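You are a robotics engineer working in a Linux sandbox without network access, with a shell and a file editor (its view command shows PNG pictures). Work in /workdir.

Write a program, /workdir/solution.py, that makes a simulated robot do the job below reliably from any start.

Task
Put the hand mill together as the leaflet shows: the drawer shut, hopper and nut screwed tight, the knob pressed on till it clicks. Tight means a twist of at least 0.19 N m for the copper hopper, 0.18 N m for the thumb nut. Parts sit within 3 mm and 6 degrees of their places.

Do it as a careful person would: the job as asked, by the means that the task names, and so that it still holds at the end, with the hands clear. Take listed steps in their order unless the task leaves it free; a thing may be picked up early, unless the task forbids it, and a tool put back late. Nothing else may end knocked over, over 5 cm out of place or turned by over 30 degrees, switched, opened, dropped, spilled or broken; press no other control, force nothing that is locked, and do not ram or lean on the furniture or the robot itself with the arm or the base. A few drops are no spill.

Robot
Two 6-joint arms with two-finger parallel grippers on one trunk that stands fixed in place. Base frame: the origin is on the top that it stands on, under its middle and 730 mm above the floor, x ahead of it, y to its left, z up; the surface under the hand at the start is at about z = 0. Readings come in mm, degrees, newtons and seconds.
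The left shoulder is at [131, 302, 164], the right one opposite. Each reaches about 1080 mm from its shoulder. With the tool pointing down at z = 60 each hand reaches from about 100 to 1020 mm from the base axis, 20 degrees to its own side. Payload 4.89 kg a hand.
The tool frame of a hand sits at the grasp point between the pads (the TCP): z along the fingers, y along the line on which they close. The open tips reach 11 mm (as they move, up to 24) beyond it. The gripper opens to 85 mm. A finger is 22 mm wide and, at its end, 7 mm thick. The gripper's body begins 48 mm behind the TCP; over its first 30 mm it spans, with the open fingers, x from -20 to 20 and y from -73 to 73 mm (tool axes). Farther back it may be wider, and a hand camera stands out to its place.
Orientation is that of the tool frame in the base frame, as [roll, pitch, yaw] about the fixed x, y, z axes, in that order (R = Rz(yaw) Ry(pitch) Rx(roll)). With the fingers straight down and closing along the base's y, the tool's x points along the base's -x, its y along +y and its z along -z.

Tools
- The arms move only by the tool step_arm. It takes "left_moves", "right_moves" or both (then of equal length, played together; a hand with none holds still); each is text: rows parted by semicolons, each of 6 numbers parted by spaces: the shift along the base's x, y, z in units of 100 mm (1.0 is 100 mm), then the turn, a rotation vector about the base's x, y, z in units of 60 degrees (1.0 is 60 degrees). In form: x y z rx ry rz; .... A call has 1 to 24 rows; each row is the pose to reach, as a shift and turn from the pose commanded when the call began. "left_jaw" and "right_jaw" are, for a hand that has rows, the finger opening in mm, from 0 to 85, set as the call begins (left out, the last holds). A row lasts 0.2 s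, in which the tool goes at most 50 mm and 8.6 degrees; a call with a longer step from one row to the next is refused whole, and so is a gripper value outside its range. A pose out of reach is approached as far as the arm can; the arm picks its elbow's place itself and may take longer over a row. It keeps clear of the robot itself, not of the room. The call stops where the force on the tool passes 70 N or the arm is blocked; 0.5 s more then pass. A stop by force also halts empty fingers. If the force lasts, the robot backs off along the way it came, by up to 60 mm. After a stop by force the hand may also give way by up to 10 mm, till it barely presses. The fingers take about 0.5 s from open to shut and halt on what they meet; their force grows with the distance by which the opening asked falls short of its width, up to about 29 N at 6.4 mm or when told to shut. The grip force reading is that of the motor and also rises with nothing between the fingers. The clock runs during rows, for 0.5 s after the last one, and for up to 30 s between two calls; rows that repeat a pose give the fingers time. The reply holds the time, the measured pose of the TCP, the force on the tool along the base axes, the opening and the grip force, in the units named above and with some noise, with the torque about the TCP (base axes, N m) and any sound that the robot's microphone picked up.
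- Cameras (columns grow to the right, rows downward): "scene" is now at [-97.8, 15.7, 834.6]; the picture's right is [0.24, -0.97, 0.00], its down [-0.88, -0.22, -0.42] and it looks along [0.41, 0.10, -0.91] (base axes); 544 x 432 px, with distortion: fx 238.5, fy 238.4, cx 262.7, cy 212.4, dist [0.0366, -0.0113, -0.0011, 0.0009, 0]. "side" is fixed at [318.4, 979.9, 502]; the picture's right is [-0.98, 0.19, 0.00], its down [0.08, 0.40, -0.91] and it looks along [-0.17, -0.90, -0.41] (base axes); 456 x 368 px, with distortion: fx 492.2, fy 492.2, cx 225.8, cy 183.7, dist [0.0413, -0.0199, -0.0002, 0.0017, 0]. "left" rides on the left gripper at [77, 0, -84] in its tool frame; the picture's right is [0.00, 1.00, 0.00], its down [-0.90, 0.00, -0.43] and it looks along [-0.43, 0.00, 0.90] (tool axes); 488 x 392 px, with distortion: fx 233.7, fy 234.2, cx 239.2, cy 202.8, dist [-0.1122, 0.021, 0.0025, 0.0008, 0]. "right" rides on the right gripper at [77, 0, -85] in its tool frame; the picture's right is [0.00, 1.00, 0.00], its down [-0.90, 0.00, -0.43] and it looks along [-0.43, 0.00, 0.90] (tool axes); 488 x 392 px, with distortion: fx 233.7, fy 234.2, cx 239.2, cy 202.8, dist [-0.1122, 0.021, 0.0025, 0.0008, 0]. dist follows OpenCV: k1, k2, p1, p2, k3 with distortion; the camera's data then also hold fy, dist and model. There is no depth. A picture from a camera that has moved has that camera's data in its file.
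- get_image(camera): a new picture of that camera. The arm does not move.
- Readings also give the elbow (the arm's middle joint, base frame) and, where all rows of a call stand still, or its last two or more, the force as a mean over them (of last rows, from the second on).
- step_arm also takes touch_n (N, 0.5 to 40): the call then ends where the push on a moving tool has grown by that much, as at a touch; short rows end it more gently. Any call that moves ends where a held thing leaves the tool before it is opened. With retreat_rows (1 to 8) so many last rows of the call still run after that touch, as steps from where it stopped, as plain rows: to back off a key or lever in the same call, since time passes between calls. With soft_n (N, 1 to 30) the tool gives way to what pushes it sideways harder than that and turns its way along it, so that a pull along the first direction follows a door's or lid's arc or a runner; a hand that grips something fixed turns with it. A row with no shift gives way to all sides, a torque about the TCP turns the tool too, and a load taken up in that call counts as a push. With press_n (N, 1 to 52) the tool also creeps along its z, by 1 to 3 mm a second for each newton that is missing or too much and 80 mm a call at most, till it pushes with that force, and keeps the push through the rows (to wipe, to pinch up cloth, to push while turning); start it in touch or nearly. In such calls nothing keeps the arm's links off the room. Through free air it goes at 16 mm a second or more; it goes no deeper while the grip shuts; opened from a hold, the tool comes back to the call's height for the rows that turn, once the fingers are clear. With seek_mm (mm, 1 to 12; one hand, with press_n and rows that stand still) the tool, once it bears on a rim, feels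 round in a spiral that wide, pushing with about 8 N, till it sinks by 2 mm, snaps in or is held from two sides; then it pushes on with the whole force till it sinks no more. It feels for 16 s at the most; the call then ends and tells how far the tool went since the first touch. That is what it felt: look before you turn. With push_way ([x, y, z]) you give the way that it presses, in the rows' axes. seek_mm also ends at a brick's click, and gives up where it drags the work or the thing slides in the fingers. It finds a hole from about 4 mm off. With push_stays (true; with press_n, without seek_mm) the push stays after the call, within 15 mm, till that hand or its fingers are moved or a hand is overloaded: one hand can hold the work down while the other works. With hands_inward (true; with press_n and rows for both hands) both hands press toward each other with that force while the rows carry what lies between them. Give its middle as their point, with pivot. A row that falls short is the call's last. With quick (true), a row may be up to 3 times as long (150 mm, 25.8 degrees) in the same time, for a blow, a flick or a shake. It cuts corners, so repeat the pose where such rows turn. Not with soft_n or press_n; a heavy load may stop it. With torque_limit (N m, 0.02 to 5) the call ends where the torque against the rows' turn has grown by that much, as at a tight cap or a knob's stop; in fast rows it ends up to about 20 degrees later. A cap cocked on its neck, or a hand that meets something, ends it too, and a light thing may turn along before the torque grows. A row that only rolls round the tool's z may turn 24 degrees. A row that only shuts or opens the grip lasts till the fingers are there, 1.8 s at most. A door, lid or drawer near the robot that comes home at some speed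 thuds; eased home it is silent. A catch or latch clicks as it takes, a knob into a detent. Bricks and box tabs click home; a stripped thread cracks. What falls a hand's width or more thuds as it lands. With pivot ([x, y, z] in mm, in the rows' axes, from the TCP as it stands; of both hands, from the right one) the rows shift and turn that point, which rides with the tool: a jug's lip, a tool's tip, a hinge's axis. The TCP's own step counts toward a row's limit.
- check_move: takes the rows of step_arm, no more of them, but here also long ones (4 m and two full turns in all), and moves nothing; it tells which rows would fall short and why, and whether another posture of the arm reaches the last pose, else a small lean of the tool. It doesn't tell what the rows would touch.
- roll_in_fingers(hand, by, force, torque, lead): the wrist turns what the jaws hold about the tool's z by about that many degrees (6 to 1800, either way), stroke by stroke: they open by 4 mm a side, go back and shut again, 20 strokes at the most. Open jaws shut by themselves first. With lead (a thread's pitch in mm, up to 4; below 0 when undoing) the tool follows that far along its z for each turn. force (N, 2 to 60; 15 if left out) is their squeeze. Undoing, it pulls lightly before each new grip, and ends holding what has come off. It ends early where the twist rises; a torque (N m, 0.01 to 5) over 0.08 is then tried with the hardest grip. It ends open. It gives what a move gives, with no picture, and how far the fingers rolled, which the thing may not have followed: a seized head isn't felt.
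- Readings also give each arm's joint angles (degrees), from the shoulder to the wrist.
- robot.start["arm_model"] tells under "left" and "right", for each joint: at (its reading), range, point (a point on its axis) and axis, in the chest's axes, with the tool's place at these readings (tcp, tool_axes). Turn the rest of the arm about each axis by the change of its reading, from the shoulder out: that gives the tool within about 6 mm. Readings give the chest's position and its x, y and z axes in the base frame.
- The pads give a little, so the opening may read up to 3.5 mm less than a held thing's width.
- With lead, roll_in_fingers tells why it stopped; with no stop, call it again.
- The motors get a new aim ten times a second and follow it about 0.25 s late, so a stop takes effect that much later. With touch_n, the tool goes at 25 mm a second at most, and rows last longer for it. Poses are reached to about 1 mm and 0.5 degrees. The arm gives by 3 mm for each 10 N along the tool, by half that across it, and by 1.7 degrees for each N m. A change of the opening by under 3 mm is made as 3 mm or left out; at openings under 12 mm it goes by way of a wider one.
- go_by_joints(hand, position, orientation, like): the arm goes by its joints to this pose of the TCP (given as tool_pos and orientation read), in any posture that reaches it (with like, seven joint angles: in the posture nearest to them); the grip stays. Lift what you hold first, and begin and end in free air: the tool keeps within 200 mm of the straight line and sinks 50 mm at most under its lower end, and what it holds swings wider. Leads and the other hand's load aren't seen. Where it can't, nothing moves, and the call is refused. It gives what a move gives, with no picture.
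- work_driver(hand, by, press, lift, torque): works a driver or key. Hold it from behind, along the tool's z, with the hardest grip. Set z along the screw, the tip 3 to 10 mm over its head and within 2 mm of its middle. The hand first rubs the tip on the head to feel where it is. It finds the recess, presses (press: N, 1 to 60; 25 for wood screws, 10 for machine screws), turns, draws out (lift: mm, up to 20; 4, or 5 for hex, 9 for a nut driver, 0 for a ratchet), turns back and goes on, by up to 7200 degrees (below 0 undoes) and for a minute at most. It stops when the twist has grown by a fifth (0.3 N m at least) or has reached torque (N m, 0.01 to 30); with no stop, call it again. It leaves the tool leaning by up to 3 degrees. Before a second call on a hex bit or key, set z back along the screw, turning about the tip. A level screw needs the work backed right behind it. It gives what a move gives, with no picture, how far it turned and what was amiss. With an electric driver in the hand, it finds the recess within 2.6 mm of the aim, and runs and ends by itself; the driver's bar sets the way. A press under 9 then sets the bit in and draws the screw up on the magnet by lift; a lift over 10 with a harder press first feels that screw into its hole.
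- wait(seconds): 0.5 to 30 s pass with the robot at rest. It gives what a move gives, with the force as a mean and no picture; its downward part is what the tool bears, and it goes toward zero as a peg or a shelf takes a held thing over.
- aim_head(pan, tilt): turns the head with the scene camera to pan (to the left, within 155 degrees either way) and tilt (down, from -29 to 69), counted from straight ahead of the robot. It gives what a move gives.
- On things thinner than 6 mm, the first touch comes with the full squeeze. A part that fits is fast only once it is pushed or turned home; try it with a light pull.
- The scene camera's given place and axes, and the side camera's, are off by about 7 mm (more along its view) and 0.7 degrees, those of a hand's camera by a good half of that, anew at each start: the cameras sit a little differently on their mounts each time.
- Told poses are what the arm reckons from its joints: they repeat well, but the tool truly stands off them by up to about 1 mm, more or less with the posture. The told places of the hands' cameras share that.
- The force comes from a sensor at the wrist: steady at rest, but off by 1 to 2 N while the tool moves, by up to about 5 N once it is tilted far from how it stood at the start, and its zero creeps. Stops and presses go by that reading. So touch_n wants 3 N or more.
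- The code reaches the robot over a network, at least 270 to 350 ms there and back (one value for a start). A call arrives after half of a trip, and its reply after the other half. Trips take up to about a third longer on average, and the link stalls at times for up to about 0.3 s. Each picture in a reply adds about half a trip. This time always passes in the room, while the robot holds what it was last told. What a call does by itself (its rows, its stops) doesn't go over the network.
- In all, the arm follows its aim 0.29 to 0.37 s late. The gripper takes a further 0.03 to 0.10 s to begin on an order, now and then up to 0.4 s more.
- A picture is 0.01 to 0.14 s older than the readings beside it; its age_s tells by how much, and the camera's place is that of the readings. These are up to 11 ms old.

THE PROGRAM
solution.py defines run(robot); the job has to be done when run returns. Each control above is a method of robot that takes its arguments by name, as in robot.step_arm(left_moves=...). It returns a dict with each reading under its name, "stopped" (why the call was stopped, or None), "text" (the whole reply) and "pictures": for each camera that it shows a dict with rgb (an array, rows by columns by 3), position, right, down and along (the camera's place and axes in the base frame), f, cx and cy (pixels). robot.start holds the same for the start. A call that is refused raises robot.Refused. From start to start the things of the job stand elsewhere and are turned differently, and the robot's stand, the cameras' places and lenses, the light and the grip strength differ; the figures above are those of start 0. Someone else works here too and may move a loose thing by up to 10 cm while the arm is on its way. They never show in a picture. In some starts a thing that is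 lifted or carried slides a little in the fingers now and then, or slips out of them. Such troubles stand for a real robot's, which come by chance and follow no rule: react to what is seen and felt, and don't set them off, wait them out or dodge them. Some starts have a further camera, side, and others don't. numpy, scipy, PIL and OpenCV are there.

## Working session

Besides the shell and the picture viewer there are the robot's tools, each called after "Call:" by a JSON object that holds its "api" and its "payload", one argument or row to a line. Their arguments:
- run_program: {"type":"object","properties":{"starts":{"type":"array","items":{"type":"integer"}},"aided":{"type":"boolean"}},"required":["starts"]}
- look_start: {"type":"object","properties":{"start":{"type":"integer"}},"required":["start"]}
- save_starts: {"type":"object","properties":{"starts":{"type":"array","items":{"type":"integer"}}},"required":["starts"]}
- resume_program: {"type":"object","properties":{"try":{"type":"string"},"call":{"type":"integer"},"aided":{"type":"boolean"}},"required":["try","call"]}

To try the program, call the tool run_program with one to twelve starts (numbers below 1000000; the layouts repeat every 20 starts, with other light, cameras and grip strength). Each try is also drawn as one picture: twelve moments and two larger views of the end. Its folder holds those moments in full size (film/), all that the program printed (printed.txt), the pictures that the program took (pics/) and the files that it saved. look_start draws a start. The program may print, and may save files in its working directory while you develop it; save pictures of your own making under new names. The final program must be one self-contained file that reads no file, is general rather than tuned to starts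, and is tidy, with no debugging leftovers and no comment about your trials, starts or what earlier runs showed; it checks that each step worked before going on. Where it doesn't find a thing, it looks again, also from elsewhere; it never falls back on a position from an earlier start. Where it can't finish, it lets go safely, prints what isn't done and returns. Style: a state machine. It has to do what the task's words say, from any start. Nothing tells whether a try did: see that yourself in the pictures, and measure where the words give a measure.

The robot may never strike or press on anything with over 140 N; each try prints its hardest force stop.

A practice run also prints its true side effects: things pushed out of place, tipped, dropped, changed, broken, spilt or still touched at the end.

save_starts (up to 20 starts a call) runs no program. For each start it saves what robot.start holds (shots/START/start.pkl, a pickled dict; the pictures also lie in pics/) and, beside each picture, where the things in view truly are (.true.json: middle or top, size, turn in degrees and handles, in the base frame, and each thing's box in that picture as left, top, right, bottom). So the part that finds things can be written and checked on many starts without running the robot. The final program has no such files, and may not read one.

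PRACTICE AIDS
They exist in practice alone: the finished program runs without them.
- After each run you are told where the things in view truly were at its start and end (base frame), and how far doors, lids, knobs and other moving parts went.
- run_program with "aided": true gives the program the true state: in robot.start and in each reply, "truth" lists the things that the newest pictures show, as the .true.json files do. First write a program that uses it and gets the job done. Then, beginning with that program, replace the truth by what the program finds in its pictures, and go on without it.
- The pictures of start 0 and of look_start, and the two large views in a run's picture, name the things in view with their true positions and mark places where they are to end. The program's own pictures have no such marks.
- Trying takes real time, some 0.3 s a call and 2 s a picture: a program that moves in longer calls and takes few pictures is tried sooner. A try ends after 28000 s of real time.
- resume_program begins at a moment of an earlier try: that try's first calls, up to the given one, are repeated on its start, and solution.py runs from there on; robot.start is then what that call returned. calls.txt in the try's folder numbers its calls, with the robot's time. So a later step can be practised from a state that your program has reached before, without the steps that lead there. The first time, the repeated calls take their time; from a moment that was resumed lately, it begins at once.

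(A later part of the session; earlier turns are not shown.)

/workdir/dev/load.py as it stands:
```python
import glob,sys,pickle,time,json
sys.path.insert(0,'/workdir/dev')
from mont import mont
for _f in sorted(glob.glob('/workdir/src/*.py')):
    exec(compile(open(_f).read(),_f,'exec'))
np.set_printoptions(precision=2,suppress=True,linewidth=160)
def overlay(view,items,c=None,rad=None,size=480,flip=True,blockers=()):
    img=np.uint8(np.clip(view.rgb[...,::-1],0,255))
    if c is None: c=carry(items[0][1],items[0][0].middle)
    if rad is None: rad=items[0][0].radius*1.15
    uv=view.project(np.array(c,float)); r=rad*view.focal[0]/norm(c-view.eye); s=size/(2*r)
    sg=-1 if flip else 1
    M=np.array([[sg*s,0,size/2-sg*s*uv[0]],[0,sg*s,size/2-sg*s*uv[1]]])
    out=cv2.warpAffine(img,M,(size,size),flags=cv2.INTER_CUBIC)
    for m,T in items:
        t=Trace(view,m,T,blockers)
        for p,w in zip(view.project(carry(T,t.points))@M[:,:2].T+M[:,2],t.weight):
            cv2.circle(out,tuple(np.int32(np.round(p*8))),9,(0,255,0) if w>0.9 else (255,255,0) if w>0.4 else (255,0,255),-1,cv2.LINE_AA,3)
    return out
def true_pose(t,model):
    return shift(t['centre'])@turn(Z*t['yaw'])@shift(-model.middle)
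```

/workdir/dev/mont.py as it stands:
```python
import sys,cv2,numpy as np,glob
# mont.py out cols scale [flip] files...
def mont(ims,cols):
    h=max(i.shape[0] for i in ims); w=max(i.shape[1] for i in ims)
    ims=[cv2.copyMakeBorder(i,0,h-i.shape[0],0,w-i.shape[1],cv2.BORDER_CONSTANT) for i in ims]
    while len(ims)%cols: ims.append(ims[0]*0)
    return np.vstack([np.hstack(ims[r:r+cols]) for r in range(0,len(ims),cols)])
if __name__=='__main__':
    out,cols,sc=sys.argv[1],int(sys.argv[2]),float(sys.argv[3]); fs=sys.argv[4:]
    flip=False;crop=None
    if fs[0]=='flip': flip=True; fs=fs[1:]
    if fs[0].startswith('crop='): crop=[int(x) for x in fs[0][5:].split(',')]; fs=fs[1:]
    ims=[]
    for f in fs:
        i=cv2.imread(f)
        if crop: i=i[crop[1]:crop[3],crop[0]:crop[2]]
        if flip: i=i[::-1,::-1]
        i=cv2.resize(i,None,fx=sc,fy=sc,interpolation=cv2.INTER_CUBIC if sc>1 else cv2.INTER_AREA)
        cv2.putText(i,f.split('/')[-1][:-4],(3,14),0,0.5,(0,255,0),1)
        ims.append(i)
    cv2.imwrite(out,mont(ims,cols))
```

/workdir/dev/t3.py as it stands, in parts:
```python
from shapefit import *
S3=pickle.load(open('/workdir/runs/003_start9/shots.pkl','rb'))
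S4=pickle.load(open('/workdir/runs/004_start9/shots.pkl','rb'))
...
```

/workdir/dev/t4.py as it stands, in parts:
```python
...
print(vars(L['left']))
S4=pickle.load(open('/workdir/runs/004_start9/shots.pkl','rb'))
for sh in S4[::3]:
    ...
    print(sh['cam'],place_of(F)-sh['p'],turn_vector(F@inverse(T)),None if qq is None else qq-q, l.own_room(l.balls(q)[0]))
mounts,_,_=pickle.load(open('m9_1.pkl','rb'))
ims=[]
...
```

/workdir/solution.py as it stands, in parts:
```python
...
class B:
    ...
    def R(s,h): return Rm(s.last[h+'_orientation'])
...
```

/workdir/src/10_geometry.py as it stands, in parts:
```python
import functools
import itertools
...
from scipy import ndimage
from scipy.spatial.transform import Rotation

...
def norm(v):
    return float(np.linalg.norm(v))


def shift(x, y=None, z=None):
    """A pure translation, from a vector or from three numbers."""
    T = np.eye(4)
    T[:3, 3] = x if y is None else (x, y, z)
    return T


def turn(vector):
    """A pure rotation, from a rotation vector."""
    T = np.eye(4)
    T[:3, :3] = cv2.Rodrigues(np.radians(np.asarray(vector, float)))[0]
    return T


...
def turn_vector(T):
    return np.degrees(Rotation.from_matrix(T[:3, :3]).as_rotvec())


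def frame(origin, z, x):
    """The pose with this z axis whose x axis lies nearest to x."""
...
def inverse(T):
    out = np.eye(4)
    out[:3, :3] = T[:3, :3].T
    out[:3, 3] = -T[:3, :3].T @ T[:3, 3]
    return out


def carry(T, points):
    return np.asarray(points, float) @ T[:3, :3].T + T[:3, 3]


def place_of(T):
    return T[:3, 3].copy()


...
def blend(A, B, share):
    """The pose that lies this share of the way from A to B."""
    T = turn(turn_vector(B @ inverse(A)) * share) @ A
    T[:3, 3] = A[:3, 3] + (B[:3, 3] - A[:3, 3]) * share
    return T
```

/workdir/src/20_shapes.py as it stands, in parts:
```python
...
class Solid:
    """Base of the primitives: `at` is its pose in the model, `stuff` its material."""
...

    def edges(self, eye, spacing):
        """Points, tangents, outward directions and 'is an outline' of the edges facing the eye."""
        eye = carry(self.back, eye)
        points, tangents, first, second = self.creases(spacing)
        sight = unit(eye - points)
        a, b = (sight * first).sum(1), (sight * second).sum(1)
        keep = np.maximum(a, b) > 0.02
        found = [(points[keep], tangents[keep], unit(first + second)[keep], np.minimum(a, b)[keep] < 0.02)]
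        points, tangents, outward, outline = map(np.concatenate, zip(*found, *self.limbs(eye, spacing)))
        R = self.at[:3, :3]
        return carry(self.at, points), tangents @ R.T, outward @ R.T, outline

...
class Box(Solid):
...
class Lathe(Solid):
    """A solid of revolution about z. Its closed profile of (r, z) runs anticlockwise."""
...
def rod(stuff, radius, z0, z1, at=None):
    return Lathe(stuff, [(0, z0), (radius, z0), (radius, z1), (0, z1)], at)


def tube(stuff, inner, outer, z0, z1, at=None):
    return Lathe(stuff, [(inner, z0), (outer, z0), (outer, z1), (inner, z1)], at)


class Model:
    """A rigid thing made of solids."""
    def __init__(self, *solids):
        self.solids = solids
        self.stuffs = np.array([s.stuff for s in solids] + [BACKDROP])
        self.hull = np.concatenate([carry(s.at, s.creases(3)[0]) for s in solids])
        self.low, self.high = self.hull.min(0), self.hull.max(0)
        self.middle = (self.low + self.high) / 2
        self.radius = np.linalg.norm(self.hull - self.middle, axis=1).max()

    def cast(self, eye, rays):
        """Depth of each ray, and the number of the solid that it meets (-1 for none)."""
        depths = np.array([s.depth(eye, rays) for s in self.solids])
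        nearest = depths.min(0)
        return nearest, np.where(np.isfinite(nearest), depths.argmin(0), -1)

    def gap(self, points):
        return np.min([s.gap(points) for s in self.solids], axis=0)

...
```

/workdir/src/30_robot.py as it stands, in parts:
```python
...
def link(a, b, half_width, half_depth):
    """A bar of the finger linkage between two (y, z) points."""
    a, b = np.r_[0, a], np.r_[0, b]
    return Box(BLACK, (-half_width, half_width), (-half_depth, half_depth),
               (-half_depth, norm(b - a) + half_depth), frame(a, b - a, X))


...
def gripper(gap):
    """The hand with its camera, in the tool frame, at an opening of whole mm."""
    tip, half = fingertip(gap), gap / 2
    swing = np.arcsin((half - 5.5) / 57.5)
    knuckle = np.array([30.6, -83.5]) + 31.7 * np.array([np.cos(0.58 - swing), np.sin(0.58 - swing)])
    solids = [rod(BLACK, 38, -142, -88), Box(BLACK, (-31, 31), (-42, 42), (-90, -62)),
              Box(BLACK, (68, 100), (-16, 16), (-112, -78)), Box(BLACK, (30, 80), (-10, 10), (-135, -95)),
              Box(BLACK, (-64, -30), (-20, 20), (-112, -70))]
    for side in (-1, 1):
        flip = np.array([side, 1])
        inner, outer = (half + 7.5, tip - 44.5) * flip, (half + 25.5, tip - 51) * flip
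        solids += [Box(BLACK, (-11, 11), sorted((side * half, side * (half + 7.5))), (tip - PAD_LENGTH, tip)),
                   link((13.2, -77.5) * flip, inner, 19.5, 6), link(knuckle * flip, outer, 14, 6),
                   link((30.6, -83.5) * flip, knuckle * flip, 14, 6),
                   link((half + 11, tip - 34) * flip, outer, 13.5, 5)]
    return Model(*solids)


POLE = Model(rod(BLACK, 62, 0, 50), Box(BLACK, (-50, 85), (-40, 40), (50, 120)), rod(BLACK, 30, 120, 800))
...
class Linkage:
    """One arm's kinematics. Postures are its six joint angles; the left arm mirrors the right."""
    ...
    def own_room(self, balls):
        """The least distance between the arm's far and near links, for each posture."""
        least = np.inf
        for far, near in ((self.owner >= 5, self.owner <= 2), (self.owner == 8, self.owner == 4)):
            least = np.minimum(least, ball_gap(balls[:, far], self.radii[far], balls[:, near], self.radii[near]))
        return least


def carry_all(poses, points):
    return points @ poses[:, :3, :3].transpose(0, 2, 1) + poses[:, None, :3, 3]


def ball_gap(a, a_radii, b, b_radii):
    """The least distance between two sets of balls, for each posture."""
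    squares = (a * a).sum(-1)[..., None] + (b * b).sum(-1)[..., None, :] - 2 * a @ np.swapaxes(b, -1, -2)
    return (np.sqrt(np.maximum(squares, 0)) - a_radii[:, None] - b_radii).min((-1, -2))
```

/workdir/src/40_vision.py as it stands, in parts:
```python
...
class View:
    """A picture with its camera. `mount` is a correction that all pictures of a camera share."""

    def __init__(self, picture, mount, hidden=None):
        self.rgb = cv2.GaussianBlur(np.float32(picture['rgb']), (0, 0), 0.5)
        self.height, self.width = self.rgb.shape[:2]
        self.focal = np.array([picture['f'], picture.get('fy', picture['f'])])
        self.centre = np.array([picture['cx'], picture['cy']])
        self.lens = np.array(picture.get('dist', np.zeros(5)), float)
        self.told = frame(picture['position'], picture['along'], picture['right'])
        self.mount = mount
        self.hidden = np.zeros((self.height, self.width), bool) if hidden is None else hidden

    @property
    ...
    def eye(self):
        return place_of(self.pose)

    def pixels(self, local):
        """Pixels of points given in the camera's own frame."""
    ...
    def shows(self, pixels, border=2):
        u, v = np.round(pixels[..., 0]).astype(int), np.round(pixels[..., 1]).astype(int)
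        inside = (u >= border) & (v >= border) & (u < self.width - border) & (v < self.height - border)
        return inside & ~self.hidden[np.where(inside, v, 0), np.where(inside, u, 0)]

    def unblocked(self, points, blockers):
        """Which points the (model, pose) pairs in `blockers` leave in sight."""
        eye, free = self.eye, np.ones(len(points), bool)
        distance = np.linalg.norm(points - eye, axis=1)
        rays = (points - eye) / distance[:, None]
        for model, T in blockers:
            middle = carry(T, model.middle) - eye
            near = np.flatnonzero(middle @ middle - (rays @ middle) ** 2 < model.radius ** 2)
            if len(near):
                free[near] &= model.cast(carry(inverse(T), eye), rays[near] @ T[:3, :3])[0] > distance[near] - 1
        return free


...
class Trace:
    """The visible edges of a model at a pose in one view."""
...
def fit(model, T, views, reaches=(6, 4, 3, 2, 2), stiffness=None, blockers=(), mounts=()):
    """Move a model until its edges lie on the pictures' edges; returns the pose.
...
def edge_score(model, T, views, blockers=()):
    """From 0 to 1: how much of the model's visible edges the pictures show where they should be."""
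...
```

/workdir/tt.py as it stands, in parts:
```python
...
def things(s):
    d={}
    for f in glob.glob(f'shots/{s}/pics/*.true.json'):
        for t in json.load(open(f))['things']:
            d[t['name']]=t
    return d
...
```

View /workdir/pics/a.png

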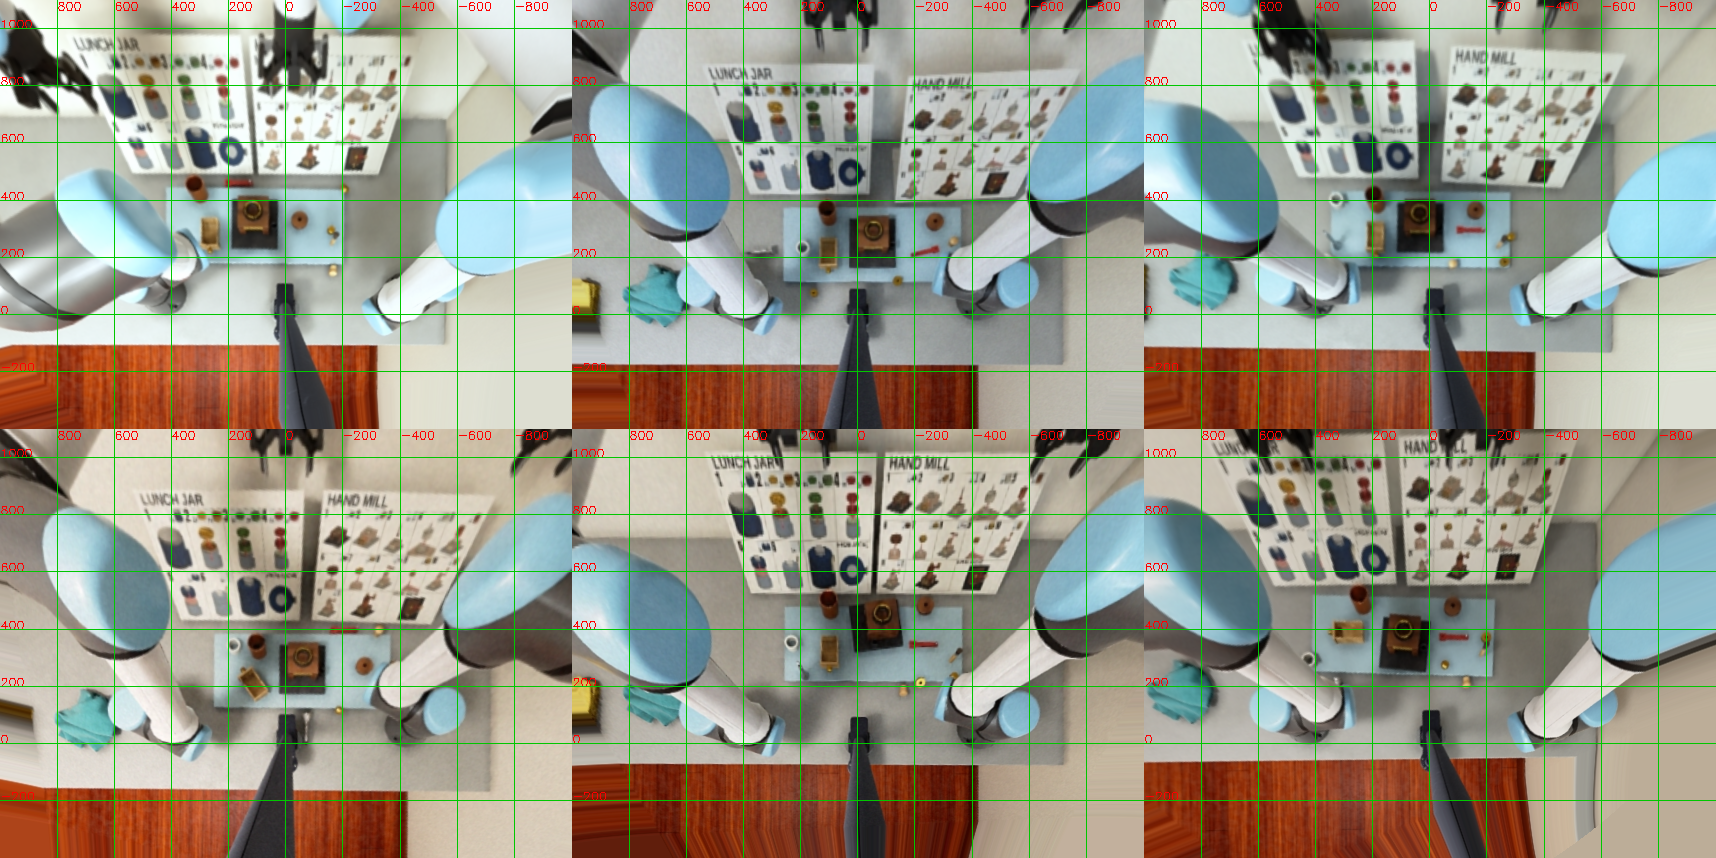

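```bash
cd /workdir; python3 - <<'EOF'
import re
p='src/20_shapes.py'; s=open(p).read()
s=s.replace('''    def edges(self, eye, spacing):''','''    def moved(self, T):
        other = copy.copy(self)
        Solid.__init__(other, self.stuff, T @ self.at)
        return other

    def edges(self, eye, spacing):''')
s=s.replace('''        self.radius = np.linalg.norm(self.hull - self.middle, axis=1).max()
''','''        self.radius = np.linalg.norm(self.hull - self.middle, axis=1).max()

    def gap_within(self, points, reach):
        """Like gap, but only exact up to `reach`, which makes it quick."""
        gaps = np.maximum(self.low - points, points - self.high).max(-1)
        near = gaps < reach
        if near.any():
            gaps[near] = self.gap(points[near])
        return gaps
''')
s+='''

def joined(*placed):
    """One model from (model, pose) pairs."""
    return Model(*(solid.moved(T) for model, T in placed for solid in model.solids))


def distance(a, A, b, B, reach=15.0):
    """The least distance between two placed models, up to `reach`."""
    if norm(carry(A, a.middle) - carry(B, b.middle)) > a.radius + b.radius + reach:
        return reach
    T = inverse(B) @ A
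    return min(b.gap_within(carry(T, a.hull), reach).min(), a.gap_within(carry(inverse(T), b.hull), reach).min(), reach)
'''
open(p,'w').write(s)
p='src/10_geometry.py'; s=open(p).read()
s=s.replace('import functools','import copy\nimport functools').replace('from scipy.spatial.transform','from scipy.sparse.csgraph import dijkstra\nfrom scipy.spatial.transform')
open(p,'w').write(s)
p='src/30_robot.py'; s=open(p).read()
s=s.replace('''    solids = [rod(BLACK, 38, -142, -88), Box(BLACK, (-31, 31), (-42, 42), (-90, -62)),
              Box(BLACK, (68, 100), (-16, 16), (-112, -78)), Box(BLACK, (30, 80), (-10, 10), (-135, -95)),
              Box(BLACK, (-64, -30), (-20, 20), (-112, -70))]''','''    solids = [rod(BLACK, 38, -142, -94), Box(BLACK, (-20, 20), (-42, 42), (-96, -70)),
              Box(BLACK, (-20, 20), (-22, 22), (-70, -52)), Box(BLACK, (66, 98), (-14, 14), (-110, -78)),
              Box(BLACK, (30, 70), (-8, 8), (-124, -96)), Box(BLACK, (-56, -26), (-22, 22), (-118, -78))]''')
s=s.replace('''link((half + 11, tip - 34) * flip, outer, 13.5, 5)]''','''link((half + 11, tip - 38) * flip, outer, 13.5, 5),
                   link((half + 8.5, tip - 8) * flip, (half + 11.5, tip - 38) * flip, 8.5, 3.5)]''')
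s=s.replace('- 33\n','- 33.5\n')
open(p,'w').write(s)
EOF
cat > src/25_parts.py <<'EOF'
# ======================================================================================
# The things on the table. A part's frame has its origin under its axis, and z up as in the mill.
# ======================================================================================

BOARD_TOP = 12.0
BOARD = Model(Box(BLUE, (-130, 130), (-310, 310), (0, BOARD_TOP)))
LEAFLET = Model(Box(PAPER, (0, 2), (-210, 210), (0, 297), turn(27 * Y)))   # origin: the middle of its foot

SOCKET = np.array([66.0, -30.0, 12.0])
STAND = Model(Box(BLACK, (-79, 79), (-99, 69), (0, 12)), Box(WALNUT, (-49.4, 49.4), (-49.6, 51.3), (46.3, 61.7)),
              Box(WALNUT, (-47.7, -29.3), (-49.8, 49.8), (12, 46.3)),
              Box(WALNUT, (29.3, 47.7), (-49.8, 49.8), (12, 46.3)),
              Box(WALNUT, (-29.3, 29.3), (45, 49.8), (12, 46.3)),
              tube(BLACK, 16.5, 31.8, 61.7, 68), tube(BRASS, 23, 26, 68, 75.5),
              tube(BLACK, 7.75, 11.4, 0, 21, shift(SOCKET)))
DRAWER = Model(Box(BEECH, (-26.5, -23.8), (-36.2, 55), (0, 31.8)), Box(BEECH, (23.8, 26.5), (-36.2, 55), (0, 31.8)),
               Box(BEECH, (-23.8, 23.8), (52.3, 55), (0, 31.8)), Box(BEECH, (-23.8, 23.8), (-36.2, 52.3), (0, 3)),
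               Box(BEECH, (-30.2, 30.2), (-41.7, -36.2), (0, 34.4)),
               Lathe(BRASS, [(0, 0), (4, 0), (4, 6), (7.4, 6), (7.4, 20), (0, 20)], shift(0, -41.7, 17.6) @ turn(90 * X)))
SPINDLE = Model(Lathe(STEEL, [(0, 0), (15.9, 0), (15.9, 3.4), (6.1, 27.2), (6.1, 82), (0, 82)]),
                Box(STEEL, (-3.6, 3.6), (-3.6, 3.6), (82, 99.5)), rod(STEEL, 2.8, 99.5, 110))
RING = Model(tube(CERAMIC, 17, 22.5, 0, 24))
HOPPER = Model(tube(COPPER, 26.4, 29, 0, 60))
LID = Model(Lathe(WALNUT, [(6.5, 0), (25.8, 0), (25.8, 6), (28.8, 6), (28.8, 17.8), (6.5, 17.8)]))
COLLAR = Model(tube(BRASS, 5.3, 15.9, 0, 9.5))
CRANK_PIN = np.array([80.0, 0.0, 9.0])
CRANK = Model(Box(RED, (-11, -4), (-11, 11), (0, 9)), Box(RED, (4, 11), (-11, 11), (0, 9)),
              Box(RED, (-4, 4), (-11, -4), (0, 9)), Box(RED, (-4, 4), (4, 11), (0, 9)),
              Box(RED, (11, 87), (-7, 7), (0, 9)), rod(STEEL, 3, 0, 12, shift(CRANK_PIN)))
NUT = Model(Lathe(BRASS, [(0, 11), (3.3, 11), (3.3, 0), (13, 0), (13, 13), (8, 16.5), (0, 16.5)]))
KNOB = Model(Lathe(BEECH, [(0, 13), (3.3, 13), (3.3, 0), (10.5, 0), (10.5, 13), (13.5, 17), (14, 27), (8, 31.5), (0, 31.5)]))
BRUSH = Model(rod(BEECH, 6.9, 0, 49.5), rod(STEEL, 7.1, 49.5, 57.8),
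              Lathe(BRISTLE, [(0, 57.8), (7, 57.8), (9.2, 75), (0, 75)]))
EOF
cat > src/50_motion.py <<'EOF'
# ======================================================================================
# Motion: the arms, the room that they have, and the paths that they take.
# ======================================================================================

class Hitch(Exception):
    """A step did not go as planned."""


class Arm:
    """An arm with its hand: readings, the camera's mount, the load, and moves along given poses."""

    def __init__(self, rig, name, side):
        self.rig, self.name, self.side = rig, name, side
        start = rig.robot.start
        chest = frame(start['chest position'], start['chest axes'][2], start['chest axes'][0])
        self.linkage = Linkage(start['arm_model'][name], chest, side)
        self.mount = np.eye(4)
        self.load = None   # the held thing's model and its pose in the tool frame

    def reading(self, key):
        return np.array(self.rig.readings[f'{self.name}_{key}'], float)

    @property
    def pose(self):
        T = shift(self.reading('tool_pos'))
        T[:3, :3] = Rotation.from_euler('xyz', self.reading('orientation'), degrees=True).as_matrix()
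        return T

    @property
    def posture(self):
        return self.reading('joint angles')[[0, 1, 3, 4, 5, 6]]

    @property
    def gap(self):
        return float(np.clip(self.reading('finger_gap'), 0, 85))

    def rows(self, poses):
        here = self.pose
        return ';'.join(' '.join(f'{v:.5f}' for v in np.r_[(place_of(T) - place_of(here)) / 100,
                                                          turn_vector(T @ inverse(here)) / 60]) for T in poses)

    def follow(self, poses, jaw=None, **options):
        """Go through poses that lie a row apart; returns why the arm stopped early, or None."""
        if jaw is not None:
            options[f'{self.name}_jaw'] = float(np.clip(jaw, 0, 85))
        for first in range(0, len(poses), 20):
            rows = {f'{self.name}_moves': self.rows(poses[first:first + 20])}
            reply = self.rig.call('step_arm', **rows, **options)
            if reply['stopped'] or 'out of reach' in reply['text']:
                return reply['stopped'] or 'out of reach'
        return None

    def line(self, T, pace=25.0, **options):
        """Go straight to a pose, by about `pace` mm a row."""
        here = self.pose
        count = max(norm(place_of(T) - place_of(here)) / pace, norm(turn_vector(T @ inverse(here))) / 6, 1)
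        count = int(np.ceil(count))
        return self.follow([blend(here, T, (k + 1) / count) for k in range(count)], **options)

    def stay(self, rows=3, **options):
        return self.follow([self.pose] * rows, **options)

    def settle(self, T):
        """Go straight to a pose and take out what the arm misses it by."""
        for _ in range(3):
            stop = self.line(T, 10)
            if stop or norm(place_of(T) - place_of(self.pose)) < 0.25:
                break
        return stop

    def look(self):
        picture = self.rig.call('get_image', camera=self.name)['pictures'][self.name]
        return View(picture, self.mount, [(gripper(round(self.gap)), self.pose)])


class Rig:
    """The robot, and what is known to stand around it."""

    OWN_MARGIN, ARM_MARGIN, THING_MARGIN = 12.0, 25.0, 12.0

    def __init__(self, robot):
        self.robot, self.readings, self.reply = robot, dict(robot.start), robot.start
        self.arms = [Arm(self, 'left', -1), Arm(self, 'right', 1)]
        self.things = {'pole': (POLE, np.eye(4))}
        self.bounds = np.array([(-1000.0, -600.0, 0.0), (650.0, 600.0, 1100.0)])
        self.chance = np.random.default_rng(0)

    def call(self, control, **arguments):
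        try:
            self.reply = getattr(self.robot, control)(**arguments)
        except self.robot.Refused as refusal:
            raise Hitch(f'{control} was refused: {refusal}')
        self.readings.update(self.reply)
        return self.reply

    def other(self, arm):
        return self.arms[arm is self.arms[0]]

    def arm_room(self, arm, postures, partner=None, whole=True):
        """For each posture, by how much the arm stays outside all margins.

        `partner` is the other arm's posture. Unless `whole`, hand and load are not held against things.
        """
        links, other = arm.linkage, self.other(arm)
        balls, poses = links.balls(postures)
        others = other.linkage.balls(other.posture if partner is None else partner)[0]
        room = np.minimum(links.own_room(balls) - self.OWN_MARGIN,
                          ball_gap(balls, links.radii, others, other.linkage.radii) - self.ARM_MARGIN)
        moving = (links.owner >= 2) & (whole | (links.owner < 8))
        balls, radii = balls[:, moving], links.radii[moving]
        if whole and arm.load:
            model, T = arm.load
            points = carry(T, model.hull[::len(model.hull) // 40 + 1])
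            balls, radii = np.hstack([balls, carry_all(poses, points)]), np.r_[radii, np.full(len(points), 4.0)]
        gaps = np.minimum(balls - self.bounds[0], self.bounds[1] - balls).min(-1)
        for model, T in self.things.values():
            gaps = np.minimum(gaps, model.gap_within(carry(inverse(T), balls), 100))
        return np.minimum(room, (gaps - radii).min(1) - self.THING_MARGIN)

    def room(self, model, T, skip=()):
        """The least distance of a placed model from the table and from all things but those in `skip`."""
        least = carry(T, model.hull)[:, 2].min()
        for name, placed in self.things.items():
            if name not in skip:
                least = min(least, distance(model, T, *placed))
        return least

    def route(self, arm, goal):
        """Postures from the present one to the goal, between which the joints can move evenly."""
        links, ends = arm.linkage, np.array([arm.posture, goal])
        least = min(self.arm_room(arm, ends).min(), 0) - 1
        raised = [links.posture(shift(0, 0, up) @ T) for T in links.poses(ends) for up in (40, 90, 160, 240)]
        nodes = np.vstack([ends] + [q for q in raised if q is not None])
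        for count in (0, 60, 200):
            extra = nodes[self.chance.integers(len(nodes), size=(2, count))].mean(0)
            extra += self.chance.normal(size=(count, 6)) * (25, 15, 18, 20, 15, 30)
            usable = (extra > links.limits[:, 0] + 8) & (extra < links.limits[:, 1] - 8)
            extra = extra[usable.all(1) & (abs(extra[:, 4] - 90) < 55) & (extra[:, 2] > 25)]
            nodes = np.vstack([nodes, extra])
            nodes = nodes[self.arm_room(arm, nodes) >= least]
            cost = np.linalg.norm((nodes[:, None] - nodes) * (1, 1, 0.8, 0.5, 0.5, 0.3), axis=2) + 3
            for _ in range(150):
                lengths, before = dijkstra(cost, indices=1, return_predecessors=True)
                if np.isinf(lengths[0]):
                    break
                path = [0]
                while path[-1] != 1:
                    path.append(before[path[-1]])
                for a, b in zip(path, path[1:]):
                    if self.arm_room(arm, between(nodes[a], nodes[b], 1.5)).min() < least:
                        cost[a, b] = cost[b, a] = np.inf
                        break
                else:
                    return nodes[path]
        return None

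    def travel(self, arm, T, jaw=None):
        """Take the hand through free air to a pose."""
        goal = arm.linkage.posture(T)
        path = None if goal is None else self.route(arm, goal)
        if path is None:
            raise Hitch(f'the {arm.name} arm finds no way')
        poses = arm.linkage.poses(np.vstack([between(a, b, 0.4) for a, b in zip(path, path[1:])]))
        turns = Rotation.from_matrix(poses[1:, :3, :3] @ poses[:-1, :3, :3].transpose(0, 2, 1)).magnitude()
        steps = np.maximum(np.linalg.norm(np.diff(poses[:, :3, 3], axis=0), axis=1) / (30 if arm.load else 38),
                           np.degrees(turns) / 6.5)
        marks = np.searchsorted(np.cumsum(steps), np.arange(0.5, steps.sum() - 0.3))
        stop = arm.follow(list(poses[marks]) + [T], jaw)
        if stop:
            raise Hitch(f'the {arm.name} arm was stopped on its way: {stop}')


def between(a, b, step):
    return np.linspace(a, b, int(abs((b - a) * (1, 1, 1, 0.7, 0.7, 0.4)).max() / step) + 2)
EOF
python3 - <<'EOF'
p='/workdir/src/40_vision.py'; s=open(p).read()
s=s.replace('''    def __init__(self, picture, mount, hidden=None):''','''    def __init__(self, picture, mount, screens=()):''')
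s=s.replace('''"""A picture with its camera. `mount` is a correction that all pictures of a camera share."""''','''"""A picture with its camera.

    `mount` is a correction that all pictures of a camera share; `screens` are the (model, pose)
    pairs that stood in its sight when it was taken.
    """''')
s=s.replace('''        self.hidden = np.zeros((self.height, self.width), bool) if hidden is None else hidden
''','''        self.screens = list(screens)
''')
s=s.replace('''        u, v = np.round(pixels[..., 0]).astype(int), np.round(pixels[..., 1]).astype(int)
        inside = (u >= border) & (v >= border) & (u < self.width - border) & (v < self.height - border)
        return inside & ~self.hidden[np.where(inside, v, 0), np.where(inside, u, 0)]
''','''        return ((pixels >= border) & (pixels < (self.width - 1 - border, self.height - 1 - border))).all(-1)
''')
s=s.replace('''        for model, T in blockers:
            middle''','''        for model, T in self.screens + list(blockers):
            middle''')
open(p,'w').write(s)
EOF
cat > dev/t6.py <<'EOF'
from shapefit import *
S3=pickle.load(open('/workdir/runs/003_start9/shots.pkl','rb'))
S4=pickle.load(open('/workdir/runs/004_start9/shots.pkl','rb'))
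mounts,_,_=pickle.load(open('m9_1.pkl','rb'))
def TT(sh):
    T=shift(sh['p']); T[:3,:3]=sh['R']; return T
V=[View(s,mounts[s['cam']],[(gripper(round(s['gap'])),TT(s))]) for s in S3+S4 if s['cam'] in mounts]
def build(a,L,w): return Model(Box(PAPER,(0,2),(-w,w),(0,L),turn(a*Y)))
for T in (shift(480,270,0),shift(460,-232,0)@turn(-2*Z)):
  for a,L in((27,297),(31,309),(36,327)):
    m=build(a,L,210)
    W=sorted(V,key=lambda v:-len(Trace(v,m,T).points))[:12]
    T2=fit(m,T,W,(10,8,6,4,3,2),stiffness=np.diag([1e-3,1e-3,1e-3,1e3,1e-3,1e-3]))
    print(a,L,place_of(T2),turn_vector(T2),edge_score(m,T2,W))
cv2.imwrite('/workdir/pics/a.png',mont([overlay(v,[(m,T2)],size=500) for v in W[:6]],3))
EOF
cd dev; python3 t6.py
```

```text
27 297 [478.22 270.58   8.93] [0.   3.26 0.03] 0.4491009969434327
31 309 [478.9  270.71   6.49] [ 0.    1.11 -0.  ] 0.35822769037911184
36 327 [479.27 270.57   5.45] [ 0.01 -6.87  0.03] 0.4390936755545121
27 297 [ 459.88 -229.94    4.25] [-0.03  2.29 -2.4 ] 0.6381568023444831
31 309 [ 459.81 -229.67    4.38] [ 0.03 -1.62 -2.39] 0.6406753140032073
36 327 [ 459.71 -229.41    4.54] [ 0.11 -6.56 -2.38] 0.6377556526220064
```

View /workdir/pics/a.png

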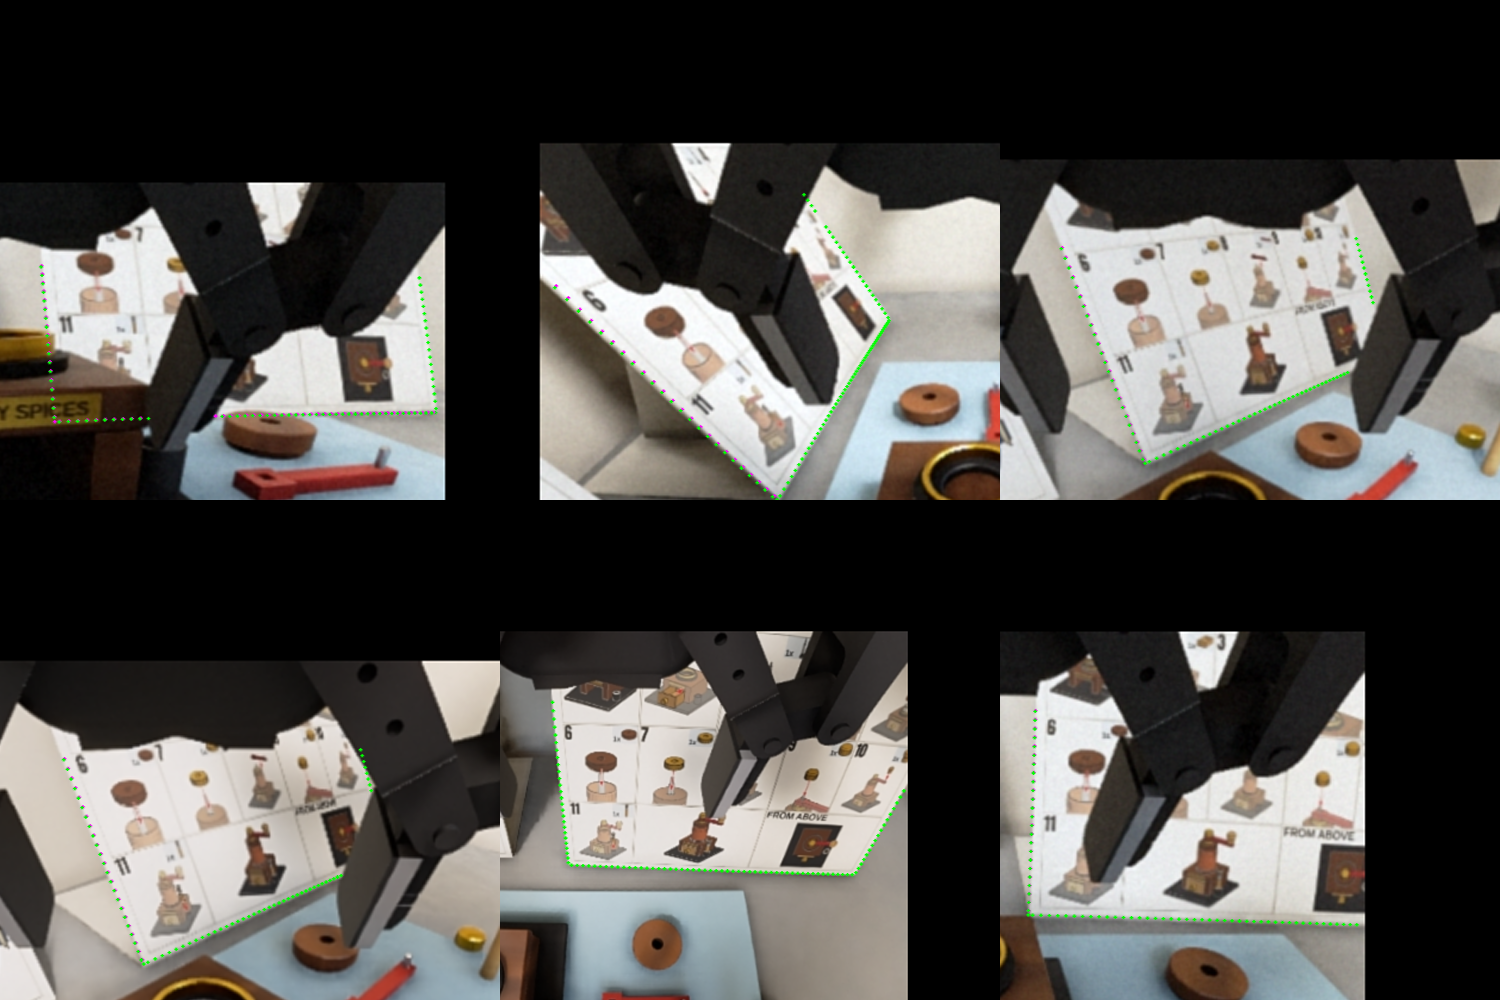

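```bash
cd /workdir; python3 - <<'EOF'
p='src/25_parts.py'; s=open(p).read()
s=s.replace("LEAFLET = Model(Box(PAPER, (0, 2), (-210, 210), (0, 297), turn(27 * Y)))   # origin: the middle of its foot",
"""LEAFLET = Model(Box(PAPER, (0, 2), (-210, 210), (0, 297), shift(0, 0, 6) @ turn(30 * Y)))   # origin: under its foot
EASEL = Model(Box(PAPER, (0, 120), (-210, 210), (-8, 299), shift(0, 0, 6) @ turn(30 * Y)))   # with what props it up""")
open(p,'w').write(s)
EOF
cat > dev/build.py <<'EOF'
# build.py [extra files]: src/*.py (+ extras) -> solution.py
import glob,sys
parts=[open(f).read().strip('\n') for f in sorted(glob.glob('/workdir/src/*.py'))+sys.argv[1:]]
open('/workdir/solution.py','w').write('\n\n\n'.join(parts)+'\n')
EOF
cat > dev/aid.py <<'EOF'
import pickle,time
np.set_printoptions(precision=2,suppress=True,linewidth=160)
TRUE_MODELS={'hand mill stand':STAND,'spice drawer':DRAWER,'cone spindle':SPINDLE,'grinding ring':RING,'copper hopper':HOPPER,'hopper lid':LID,'setting collar':COLLAR,'mill crank':CRANK,'thumb nut':NUT,'crank knob':KNOB,'mill brush':BRUSH}
def tpose(t):
    n=t['name']; c=np.array(t['centre'],float); R=turn(Z*t['yaw'])
    if 'leaflet' in n: return EASEL, shift(c*(1,1,0))@R@turn(90*Z)@shift(-96.5,0,0)
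    if 'board' in n: return BOARD, shift(c*(1,1,0))@R@turn(90*Z)
    m=TRUE_MODELS[n]; return m, shift(c)@R@shift(-m.middle)
class Aid:
    def __init__(s,robot):
        s.rig=Rig(robot); s.truth={}; s.shots=[]; s.take(robot.start)
        s.L,s.R=s.rig.arms
        call=s.rig.call
        def logged(*a,**k):
            o=call(*a,**k); s.take(o); return o
        s.rig.call=logged
    def take(s,o):
        for t in o.get('truth',[]): s.truth[t['name']]=t
    def fill(s,skip=()):
        for n,t in s.truth.items():
            if n in skip: s.rig.things.pop(n,None)
            elif n in TRUE_MODELS or 'leaflet' in n or 'board' in n: s.rig.things[n]=tpose(t)
        b=s.truth['blue board']['centre']; s.rig.bounds[1,0]=b[0]+385; s.rig.bounds[0,1]=b[1]-640; s.rig.bounds[1,1]=b[1]+700
    def shot(s,arm,tag=''):
        pic=dict(s.rig.call('get_image',camera=arm.name)['pictures'][arm.name])
        pic.update(tag=tag,cam=arm.name,T=arm.pose,gap=arm.gap,truth=dict(s.truth),oT=s.rig.other(arm).pose,ogap=s.rig.other(arm).gap,q=arm.posture,oq=s.rig.other(arm).posture); s.shots.append(pic)
    def save(s): pickle.dump(s.shots,open('shots.pkl','wb'))
    def say(s,arm,tag):
        o=s.rig.readings; h=arm.name
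        print(tag,'t=%.0f'%o['time_s'],o[h+'_tool_pos'],o[h+'_orientation'],'F',o[h+'_force'],'T',o[h+'_wrist_torque'],'gap',o[h+'_finger_gap'],o[h+'_grip_force'],[l[:150] for l in s.rig.reply['text'].split('\n') if not l.startswith(('time_s','left_','right_','chest','head pan','left joints','right joints'))])
    def tr(s,*ns):
        for n in ns:
            t=s.truth[n]; print('  TRUE',n,t['centre'],t['yaw'],t['tilt'],t['foot_top_z'],{k:v for k,v in t.items() if k not in('name','centre','size','yaw','tilt','foot_top_z','box')} or '')
def tool(p,yaw=0,tilt=0):
    return shift(p)@turn(Z*yaw)@turn(180*Y)@turn(Y*tilt)
def looking(target,yaw,tilt,dist,off=0):
    T=tool((0,0,0),yaw,tilt); a=np.radians(25.3+off)
    return shift(np.array(target,float)-carry(T,CAMERA_PLACE+dist*np.array([-np.sin(a),0,np.cos(a)])))@T
EOF
cat > dev/exp.py <<'EOF'
def run(robot):
    robot.start.setdefault('arm_model',ARM_MODEL)
    a=Aid(robot); rig=a.rig; L,R=a.L,a.R
    for t in TRUTH0: a.truth.setdefault(t['name'],t)
    a.fill()
    rig.travel(R,tool((430,-400,430))); rig.travel(L,tool((430,400,430)))
    a.say(L,'park'); a.say(R,'park'); print(L.posture,R.posture)
    rng=np.random.default_rng(1); data=[]
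    for k in range(110):
        arm=rig.arms[k%2]; s=-arm.side
        while True:
            T=tool((rng.uniform(20,420),s*rng.uniform(-430,430),rng.uniform(30,330)),rng.uniform(-180,180),rng.uniform(-50,30))
            q=arm.linkage.posture(T)
            if q is None: continue
            keep=rig.things; rig.things={'pole':keep['pole']}; b=rig.bounds.copy(); rig.bounds[0,2]=-500
            qs=between(arm.posture,q,1); room=rig.arm_room(arm,qs); rig.things=keep; rig.bounds=b
            if -45<room[-1]<0 and room.argmin()>=len(room)-3 and norm(turn_vector(T@inverse(arm.pose)))<150: break
        ps=arm.linkage.poses(np.linspace(arm.posture,q,12)[1:])
        o=robot.check_move(**{arm.name+'_moves':arm.rows(ps)})
        balls=arm.linkage.balls(q)[0]; ob=rig.other(arm).linkage.balls(rig.other(arm).posture)[0]
        data.append((arm.name,q,o['text']))
        print(arm.name,place_of(T).round(),'own %.0f other %.0f pole %.0f'%(arm.linkage.own_room(balls)[0],ball_gap(balls,arm.linkage.radii,ob,arm.linkage.radii)[0],(POLE.gap(balls[0])-arm.linkage.radii).min()),o['text'][:130])
    pickle.dump(data,open('checks.pkl','wb'))
    for arm,yaw in((L,-120),(L,-170),(R,120),(R,170)):
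        try:
            rig.travel(arm,looking((20,0,50),yaw,-25,300)); a.shot(arm,'pole')
        except Hitch as e: print(e)
        if abs(yaw)>150: rig.travel(arm,tool((430,-400*arm.side,430)))
    a.save()
EOF
python3 - <<'EOF'
import pickle,json,glob
s=pickle.load(open('/workdir/shots/9/start.pkl','rb'))
T={}
for f in glob.glob('/workdir/shots/9/pics/*.true.json'):
    d=json.load(open(f))
    for t in (d if isinstance(d,list) else d['things']): T[t['name']]=t
open('/workdir/dev/const9.py','w').write('ARM_MODEL=%r\nTRUTH0=%r\n'%(s['arm_model'],list(T.values())))
EOF
python3 dev/build.py dev/aid.py dev/const9.py dev/exp.py
```

```text
(no output)
```

Call:
{"api": "resume_program", "payload": {
  "try": "013_start9",
  "call": 90,
  "aided": true
}}

```text
start 9: the program ran to its end; ended at 337 s after 123 calls; force stops 0; side effects: none; picture: runs/016_start9/film.png
truly, at the start (base frame, mm): hand mill stand middle [300.0, 50.0, 50.0], turned -90.0 degrees; spice drawer middle [252.0, 200.0, 30.0], turned -90.0 degrees; cone spindle middle [238.0, 336.0, 67.0], turned -23.0 degrees; grinding ring middle [385.0, 334.0, 24.0], turned 123.0 degrees; hopper lid middle [359.0, -137.0, 21.0], turned -24.0 degrees; setting collar middle [187.0, -239.0, 17.0], turned -16.0 degrees; mill crank middle [295.0, -123.0, 23.0], turned -90.0 degrees; mill brush middle [240.0, -218.0, 51.0], turned -90.0 degrees; copper hopper middle [380.0, 200.0, 42.0], turned -90.0 degrees; thumb nut middle [272.0, -259.0, 21.0], turned 142.0 degrees; crank knob middle [173.0, -61.0, 28.0], turned -4.0 degrees; lunch jar leaflet middle [577.0, 270.0, 133.0], turned -90.0 degrees; hand mill leaflet middle [557.0, -235.0, 133.0], turned -92.0 degrees; blue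 board middle [300.0, 50.0, 6.0], turned -90.0 degrees
truly, at the end (base frame, mm): hand mill stand middle [301.0, 50.0, 50.0], turned -90.0 degrees; spice drawer middle [298.0, 50.0, 42.0], turned -90.0 degrees; cone spindle middle [315.0, 50.0, 129.0], turned 16.0 degrees; hopper lid middle [316.0, 50.0, 143.0], turned -14.0 degrees; setting collar middle [187.0, -239.0, 17.0], turned -16.0 degrees; mill crank middle [295.0, -123.0, 23.0], turned -90.0 degrees; mill brush middle [240.0, -218.0, 51.0], turned -90.0 degrees; copper hopper middle [316.0, 50.0, 110.0], turned -83.0 degrees; thumb nut middle [272.0, -259.0, 21.0], turned 142.0 degrees; crank knob middle [173.0, -61.0, 28.0], turned -4.0 degrees; lunch jar leaflet middle [577.0, 270.0, 133.0], turned -90.0 degrees; hand mill leaflet middle [557.0, -235.0, 133.0], turned -92.0 degrees
wn 131 other 31 pole 11 every row is in reach
right [ 50.  60. 275.] own 118 other 44 pole -33 every row is in reach
left [109. -89. 258.] own 105 other 59 pole 4 every row is in reach
right [322. 210. 242.] own 125 other 3 pole 69 right hand would fall short: row 9, 10, 11 (row 9: joint 6 at its end (1 is at the shoulder); short by 11.0 mm and 45.0 degrees; n
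left [290. 320.  85.] own -15 other 275 pole 48 left hand would fall short: row 10, 11 (row 10: the arm would meet the robot's body; short by 35.0 mm and 10.0 degrees; no clear p
right [ 231. -196.  276.] own 111 other 338 pole 155 every row is in reach
left [ 264. -309.  298.] own 53 other 5 pole 13 left hand would fall short: row 11 (row 11: the arm would meet the other arm; short by 30.0 mm and 2.0 degrees; no clear posture r
right [246.  46. 127.] own 68 other 136 pole 11 every row is in reach
left [  23. -112.   80.] own 147 other 49 pole -8 every row is in reach
right [360. 281. 250.] own 106 other 25 pole 65 every row is in reach
left [274. 330. 146.] own 5 other 301 pole 96 left hand would fall short: row 11 (row 11: the arm would meet the robot's body; short by 29.0 mm and 10.0 degrees; no clear postu
right [166.  46. 266.] own 69 other 66 pole -31 every row is in reach
left [ 53.  -5. 118.] own 113 other 172 pole -31 left hand would fall short: row 11 (row 11: the arm would meet the robot's body; short by 7.0 mm and 1.0 degrees; no clear posture
right [ 171. -414.  213.] own 4 other 426 pole 195 right hand would fall short: row 11 (row 11: the arm would meet the robot's body; short by 12.0 mm and 5.0 degrees; no clear postu
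left [179.  66.  31.] own 45 other 227 pole -20 left hand would fall short: row 11 (row 11: the arm would meet the robot's body; short by 33.0 mm and 5.0 degrees; no clear postur
right [ 53.  93. 269.] own 123 other 50 pole -33 every row is in reach
left [114.  11. 194.] own 68 other 121 pole -18 every row is in reach
right [221. 321. 142.] own 110 other -14 pole 35 right hand would fall short: row 11 (row 11: the arm would meet the other arm; short by 51.0 mm and 0.0 degrees; no clear posture 
left [  60. -137.  174.] own 142 other 66 pole 2 every row is in reach
right [ 225. -240.  129.] own 50 other 402 pole 179 every row is in reach
step_arm was refused: row 19 steps farther than a row can; nothing moved
the right arm was stopped on its way: stopped in row 19 (right hand): the arm was blocked (forearm on something outside); the commanded pose is now the measured one
```

```bash
cd /workdir; python3 - <<'EOF'
import re
L=open('runs/016_start9/printed.txt').read().split('\n')
print('\n'.join(L[:3]))
rows=[]
for l in L:
    m=re.search(r'own (-?\d+) other (-?\d+) pole (-?\d+) (.*)',l)
    if m:
        o,t,p=map(int,m.groups()[:3]); txt=m.group(4)
        k='ok' if 'every row' in txt else 'body' if 'body' in txt else 'arm' if 'other arm' in txt else 'x:'+txt[40:90]
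        rows.append((o,t,p,k))
for name,i in(('own',0),('other',1),('pole',2)):
    sel=[r for r in rows if min(r[0]-12,r[1]-25,r[2]-12)==r[i]-(12,25,12)[i]]
    print(name,[(r[i],r[3]) for r in sorted(sel,key=lambda r:r[i])])
EOF
tail -15 runs/016_start9/calls.txt; python3 dev/mont.py pics/a.png 2 1.4 flip runs/016_start9/pics/*.png
```

```text
park t=266 [430.4, 400.0, 430.2] [-179.7, -0.1, -179.8] F [0.3, 0.5, 0.1] T [-0.06, 0.02, -0.01] gap 71.3 0.0 []
park t=266 [430.5, -399.7, 429.8] [-179.9, 0.1, -179.9] F [-0.2, -0.3, 0.2] T [0.04, -0.04, 0.0] gap 75.2 0.1 []
[-18.3 -18.   92.6  74.3  89.8 -18. ] [-18.  -18.1  92.8  74.7  90.  -18.1]
own [(-33, 'body'), (-16, 'body'), (-15, 'body'), (-14, 'body'), (-8, 'body'), (-4, 'body'), (2, 'body'), (4, 'body'), (5, 'body'), (5, 'body'), (8, 'body'), (14, 'body'), (30, 'ok'), (50, 'ok'), (63, 'ok'), (71, 'ok'), (111, 'ok'), (120, 'ok')]
other [(-20, 'arm'), (-19, 'arm'), (-14, 'arm'), (-13, 'arm'), (-12, 'arm'), (-11, 'arm'), (-10, 'arm'), (-9, 'arm'), (-8, 'arm'), (-7, 'ok'), (-7, 'arm'), (-3, 'arm'), (-3, 'arm'), (-2, 'arm'), (-2, 'arm'), (-1, 'x:1 (row 9: joint 6 at its end (1 is at the shoulder'), (0, 'arm'), (0, 'arm'), (0, 'arm'), (3, 'x:11 (row 9: joint 6 at its end (1 is at the shoulde'), (5, 'arm'), (6, 'ok'), (6, 'arm'), (7, 'arm'), (7, 'arm'), (8, 'arm'), (11, 'ok'), (12, 'ok'), (13, 'ok'), (14, 'ok'), (15, 'ok'), (15, 'ok'), (17, 'ok'), (19, 'ok'), (19, 'ok'), (19, 'ok'), (23, 'ok'), (24, 'ok'), (25, 'ok')]
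pole [(-33, 'ok'), (-33, 'ok'), (-31, 'ok'), (-31, 'body'), (-30, 'body'), (-29, 'ok'), (-27, 'ok'), (-25, 'ok'), (-23, 'arm'), (-20, 'body'), (-19, 'ok'), (-18, 'ok'), (-16, 'ok'), (-16, 'ok'), (-16, 'x:11 (row 9: joint 6 at its end (1 is at the shoulde'), (-15, 'ok'), (-14, 'ok'), (-14, 'ok'), (-12, 'ok'), (-12, 'ok'), (-12, 'body'), (-11, 'ok'), (-11, 'ok'), (-9, 'ok'), (-8, 'ok'), (-8, 'ok'), (-7, 'ok'), (-6, 'ok'), (-4, 'ok'), (-4, 'ok'), (-3, 'ok'), (-3, 'ok'), (-3, 'ok'), (-2, 'ok'), (-2, 'ok'), (-2, 'arm'), (-1, 'ok'), (-1, 'ok'), (1, 'ok'), (2, 'ok'), (4, 'ok'), (4, 'ok'), (4, 'ok'), (4, 'ok'), (8, 'ok'), (10, 'ok'), (10, 'ok'), (11, 'ok'), (11, 'ok'), (11, 'ok'), (14, 'ok'), (45, 'ok'), (121, 'ok')]
198 304.6 s check_move
199 305.0 s check_move
200 305.4 s check_move
201 305.8 s check_move
202 306.2 s check_move
203 311.4 s step_arm
204 313.8 s step_arm
205 314.1 s get_image
206 319.2 s step_arm
207 321.5 s step_arm
208 326.4 s step_arm
209 329.1 s step_arm
210 329.4 s get_image
211 334.5 s step_arm
212 336.9 s step_arm
```

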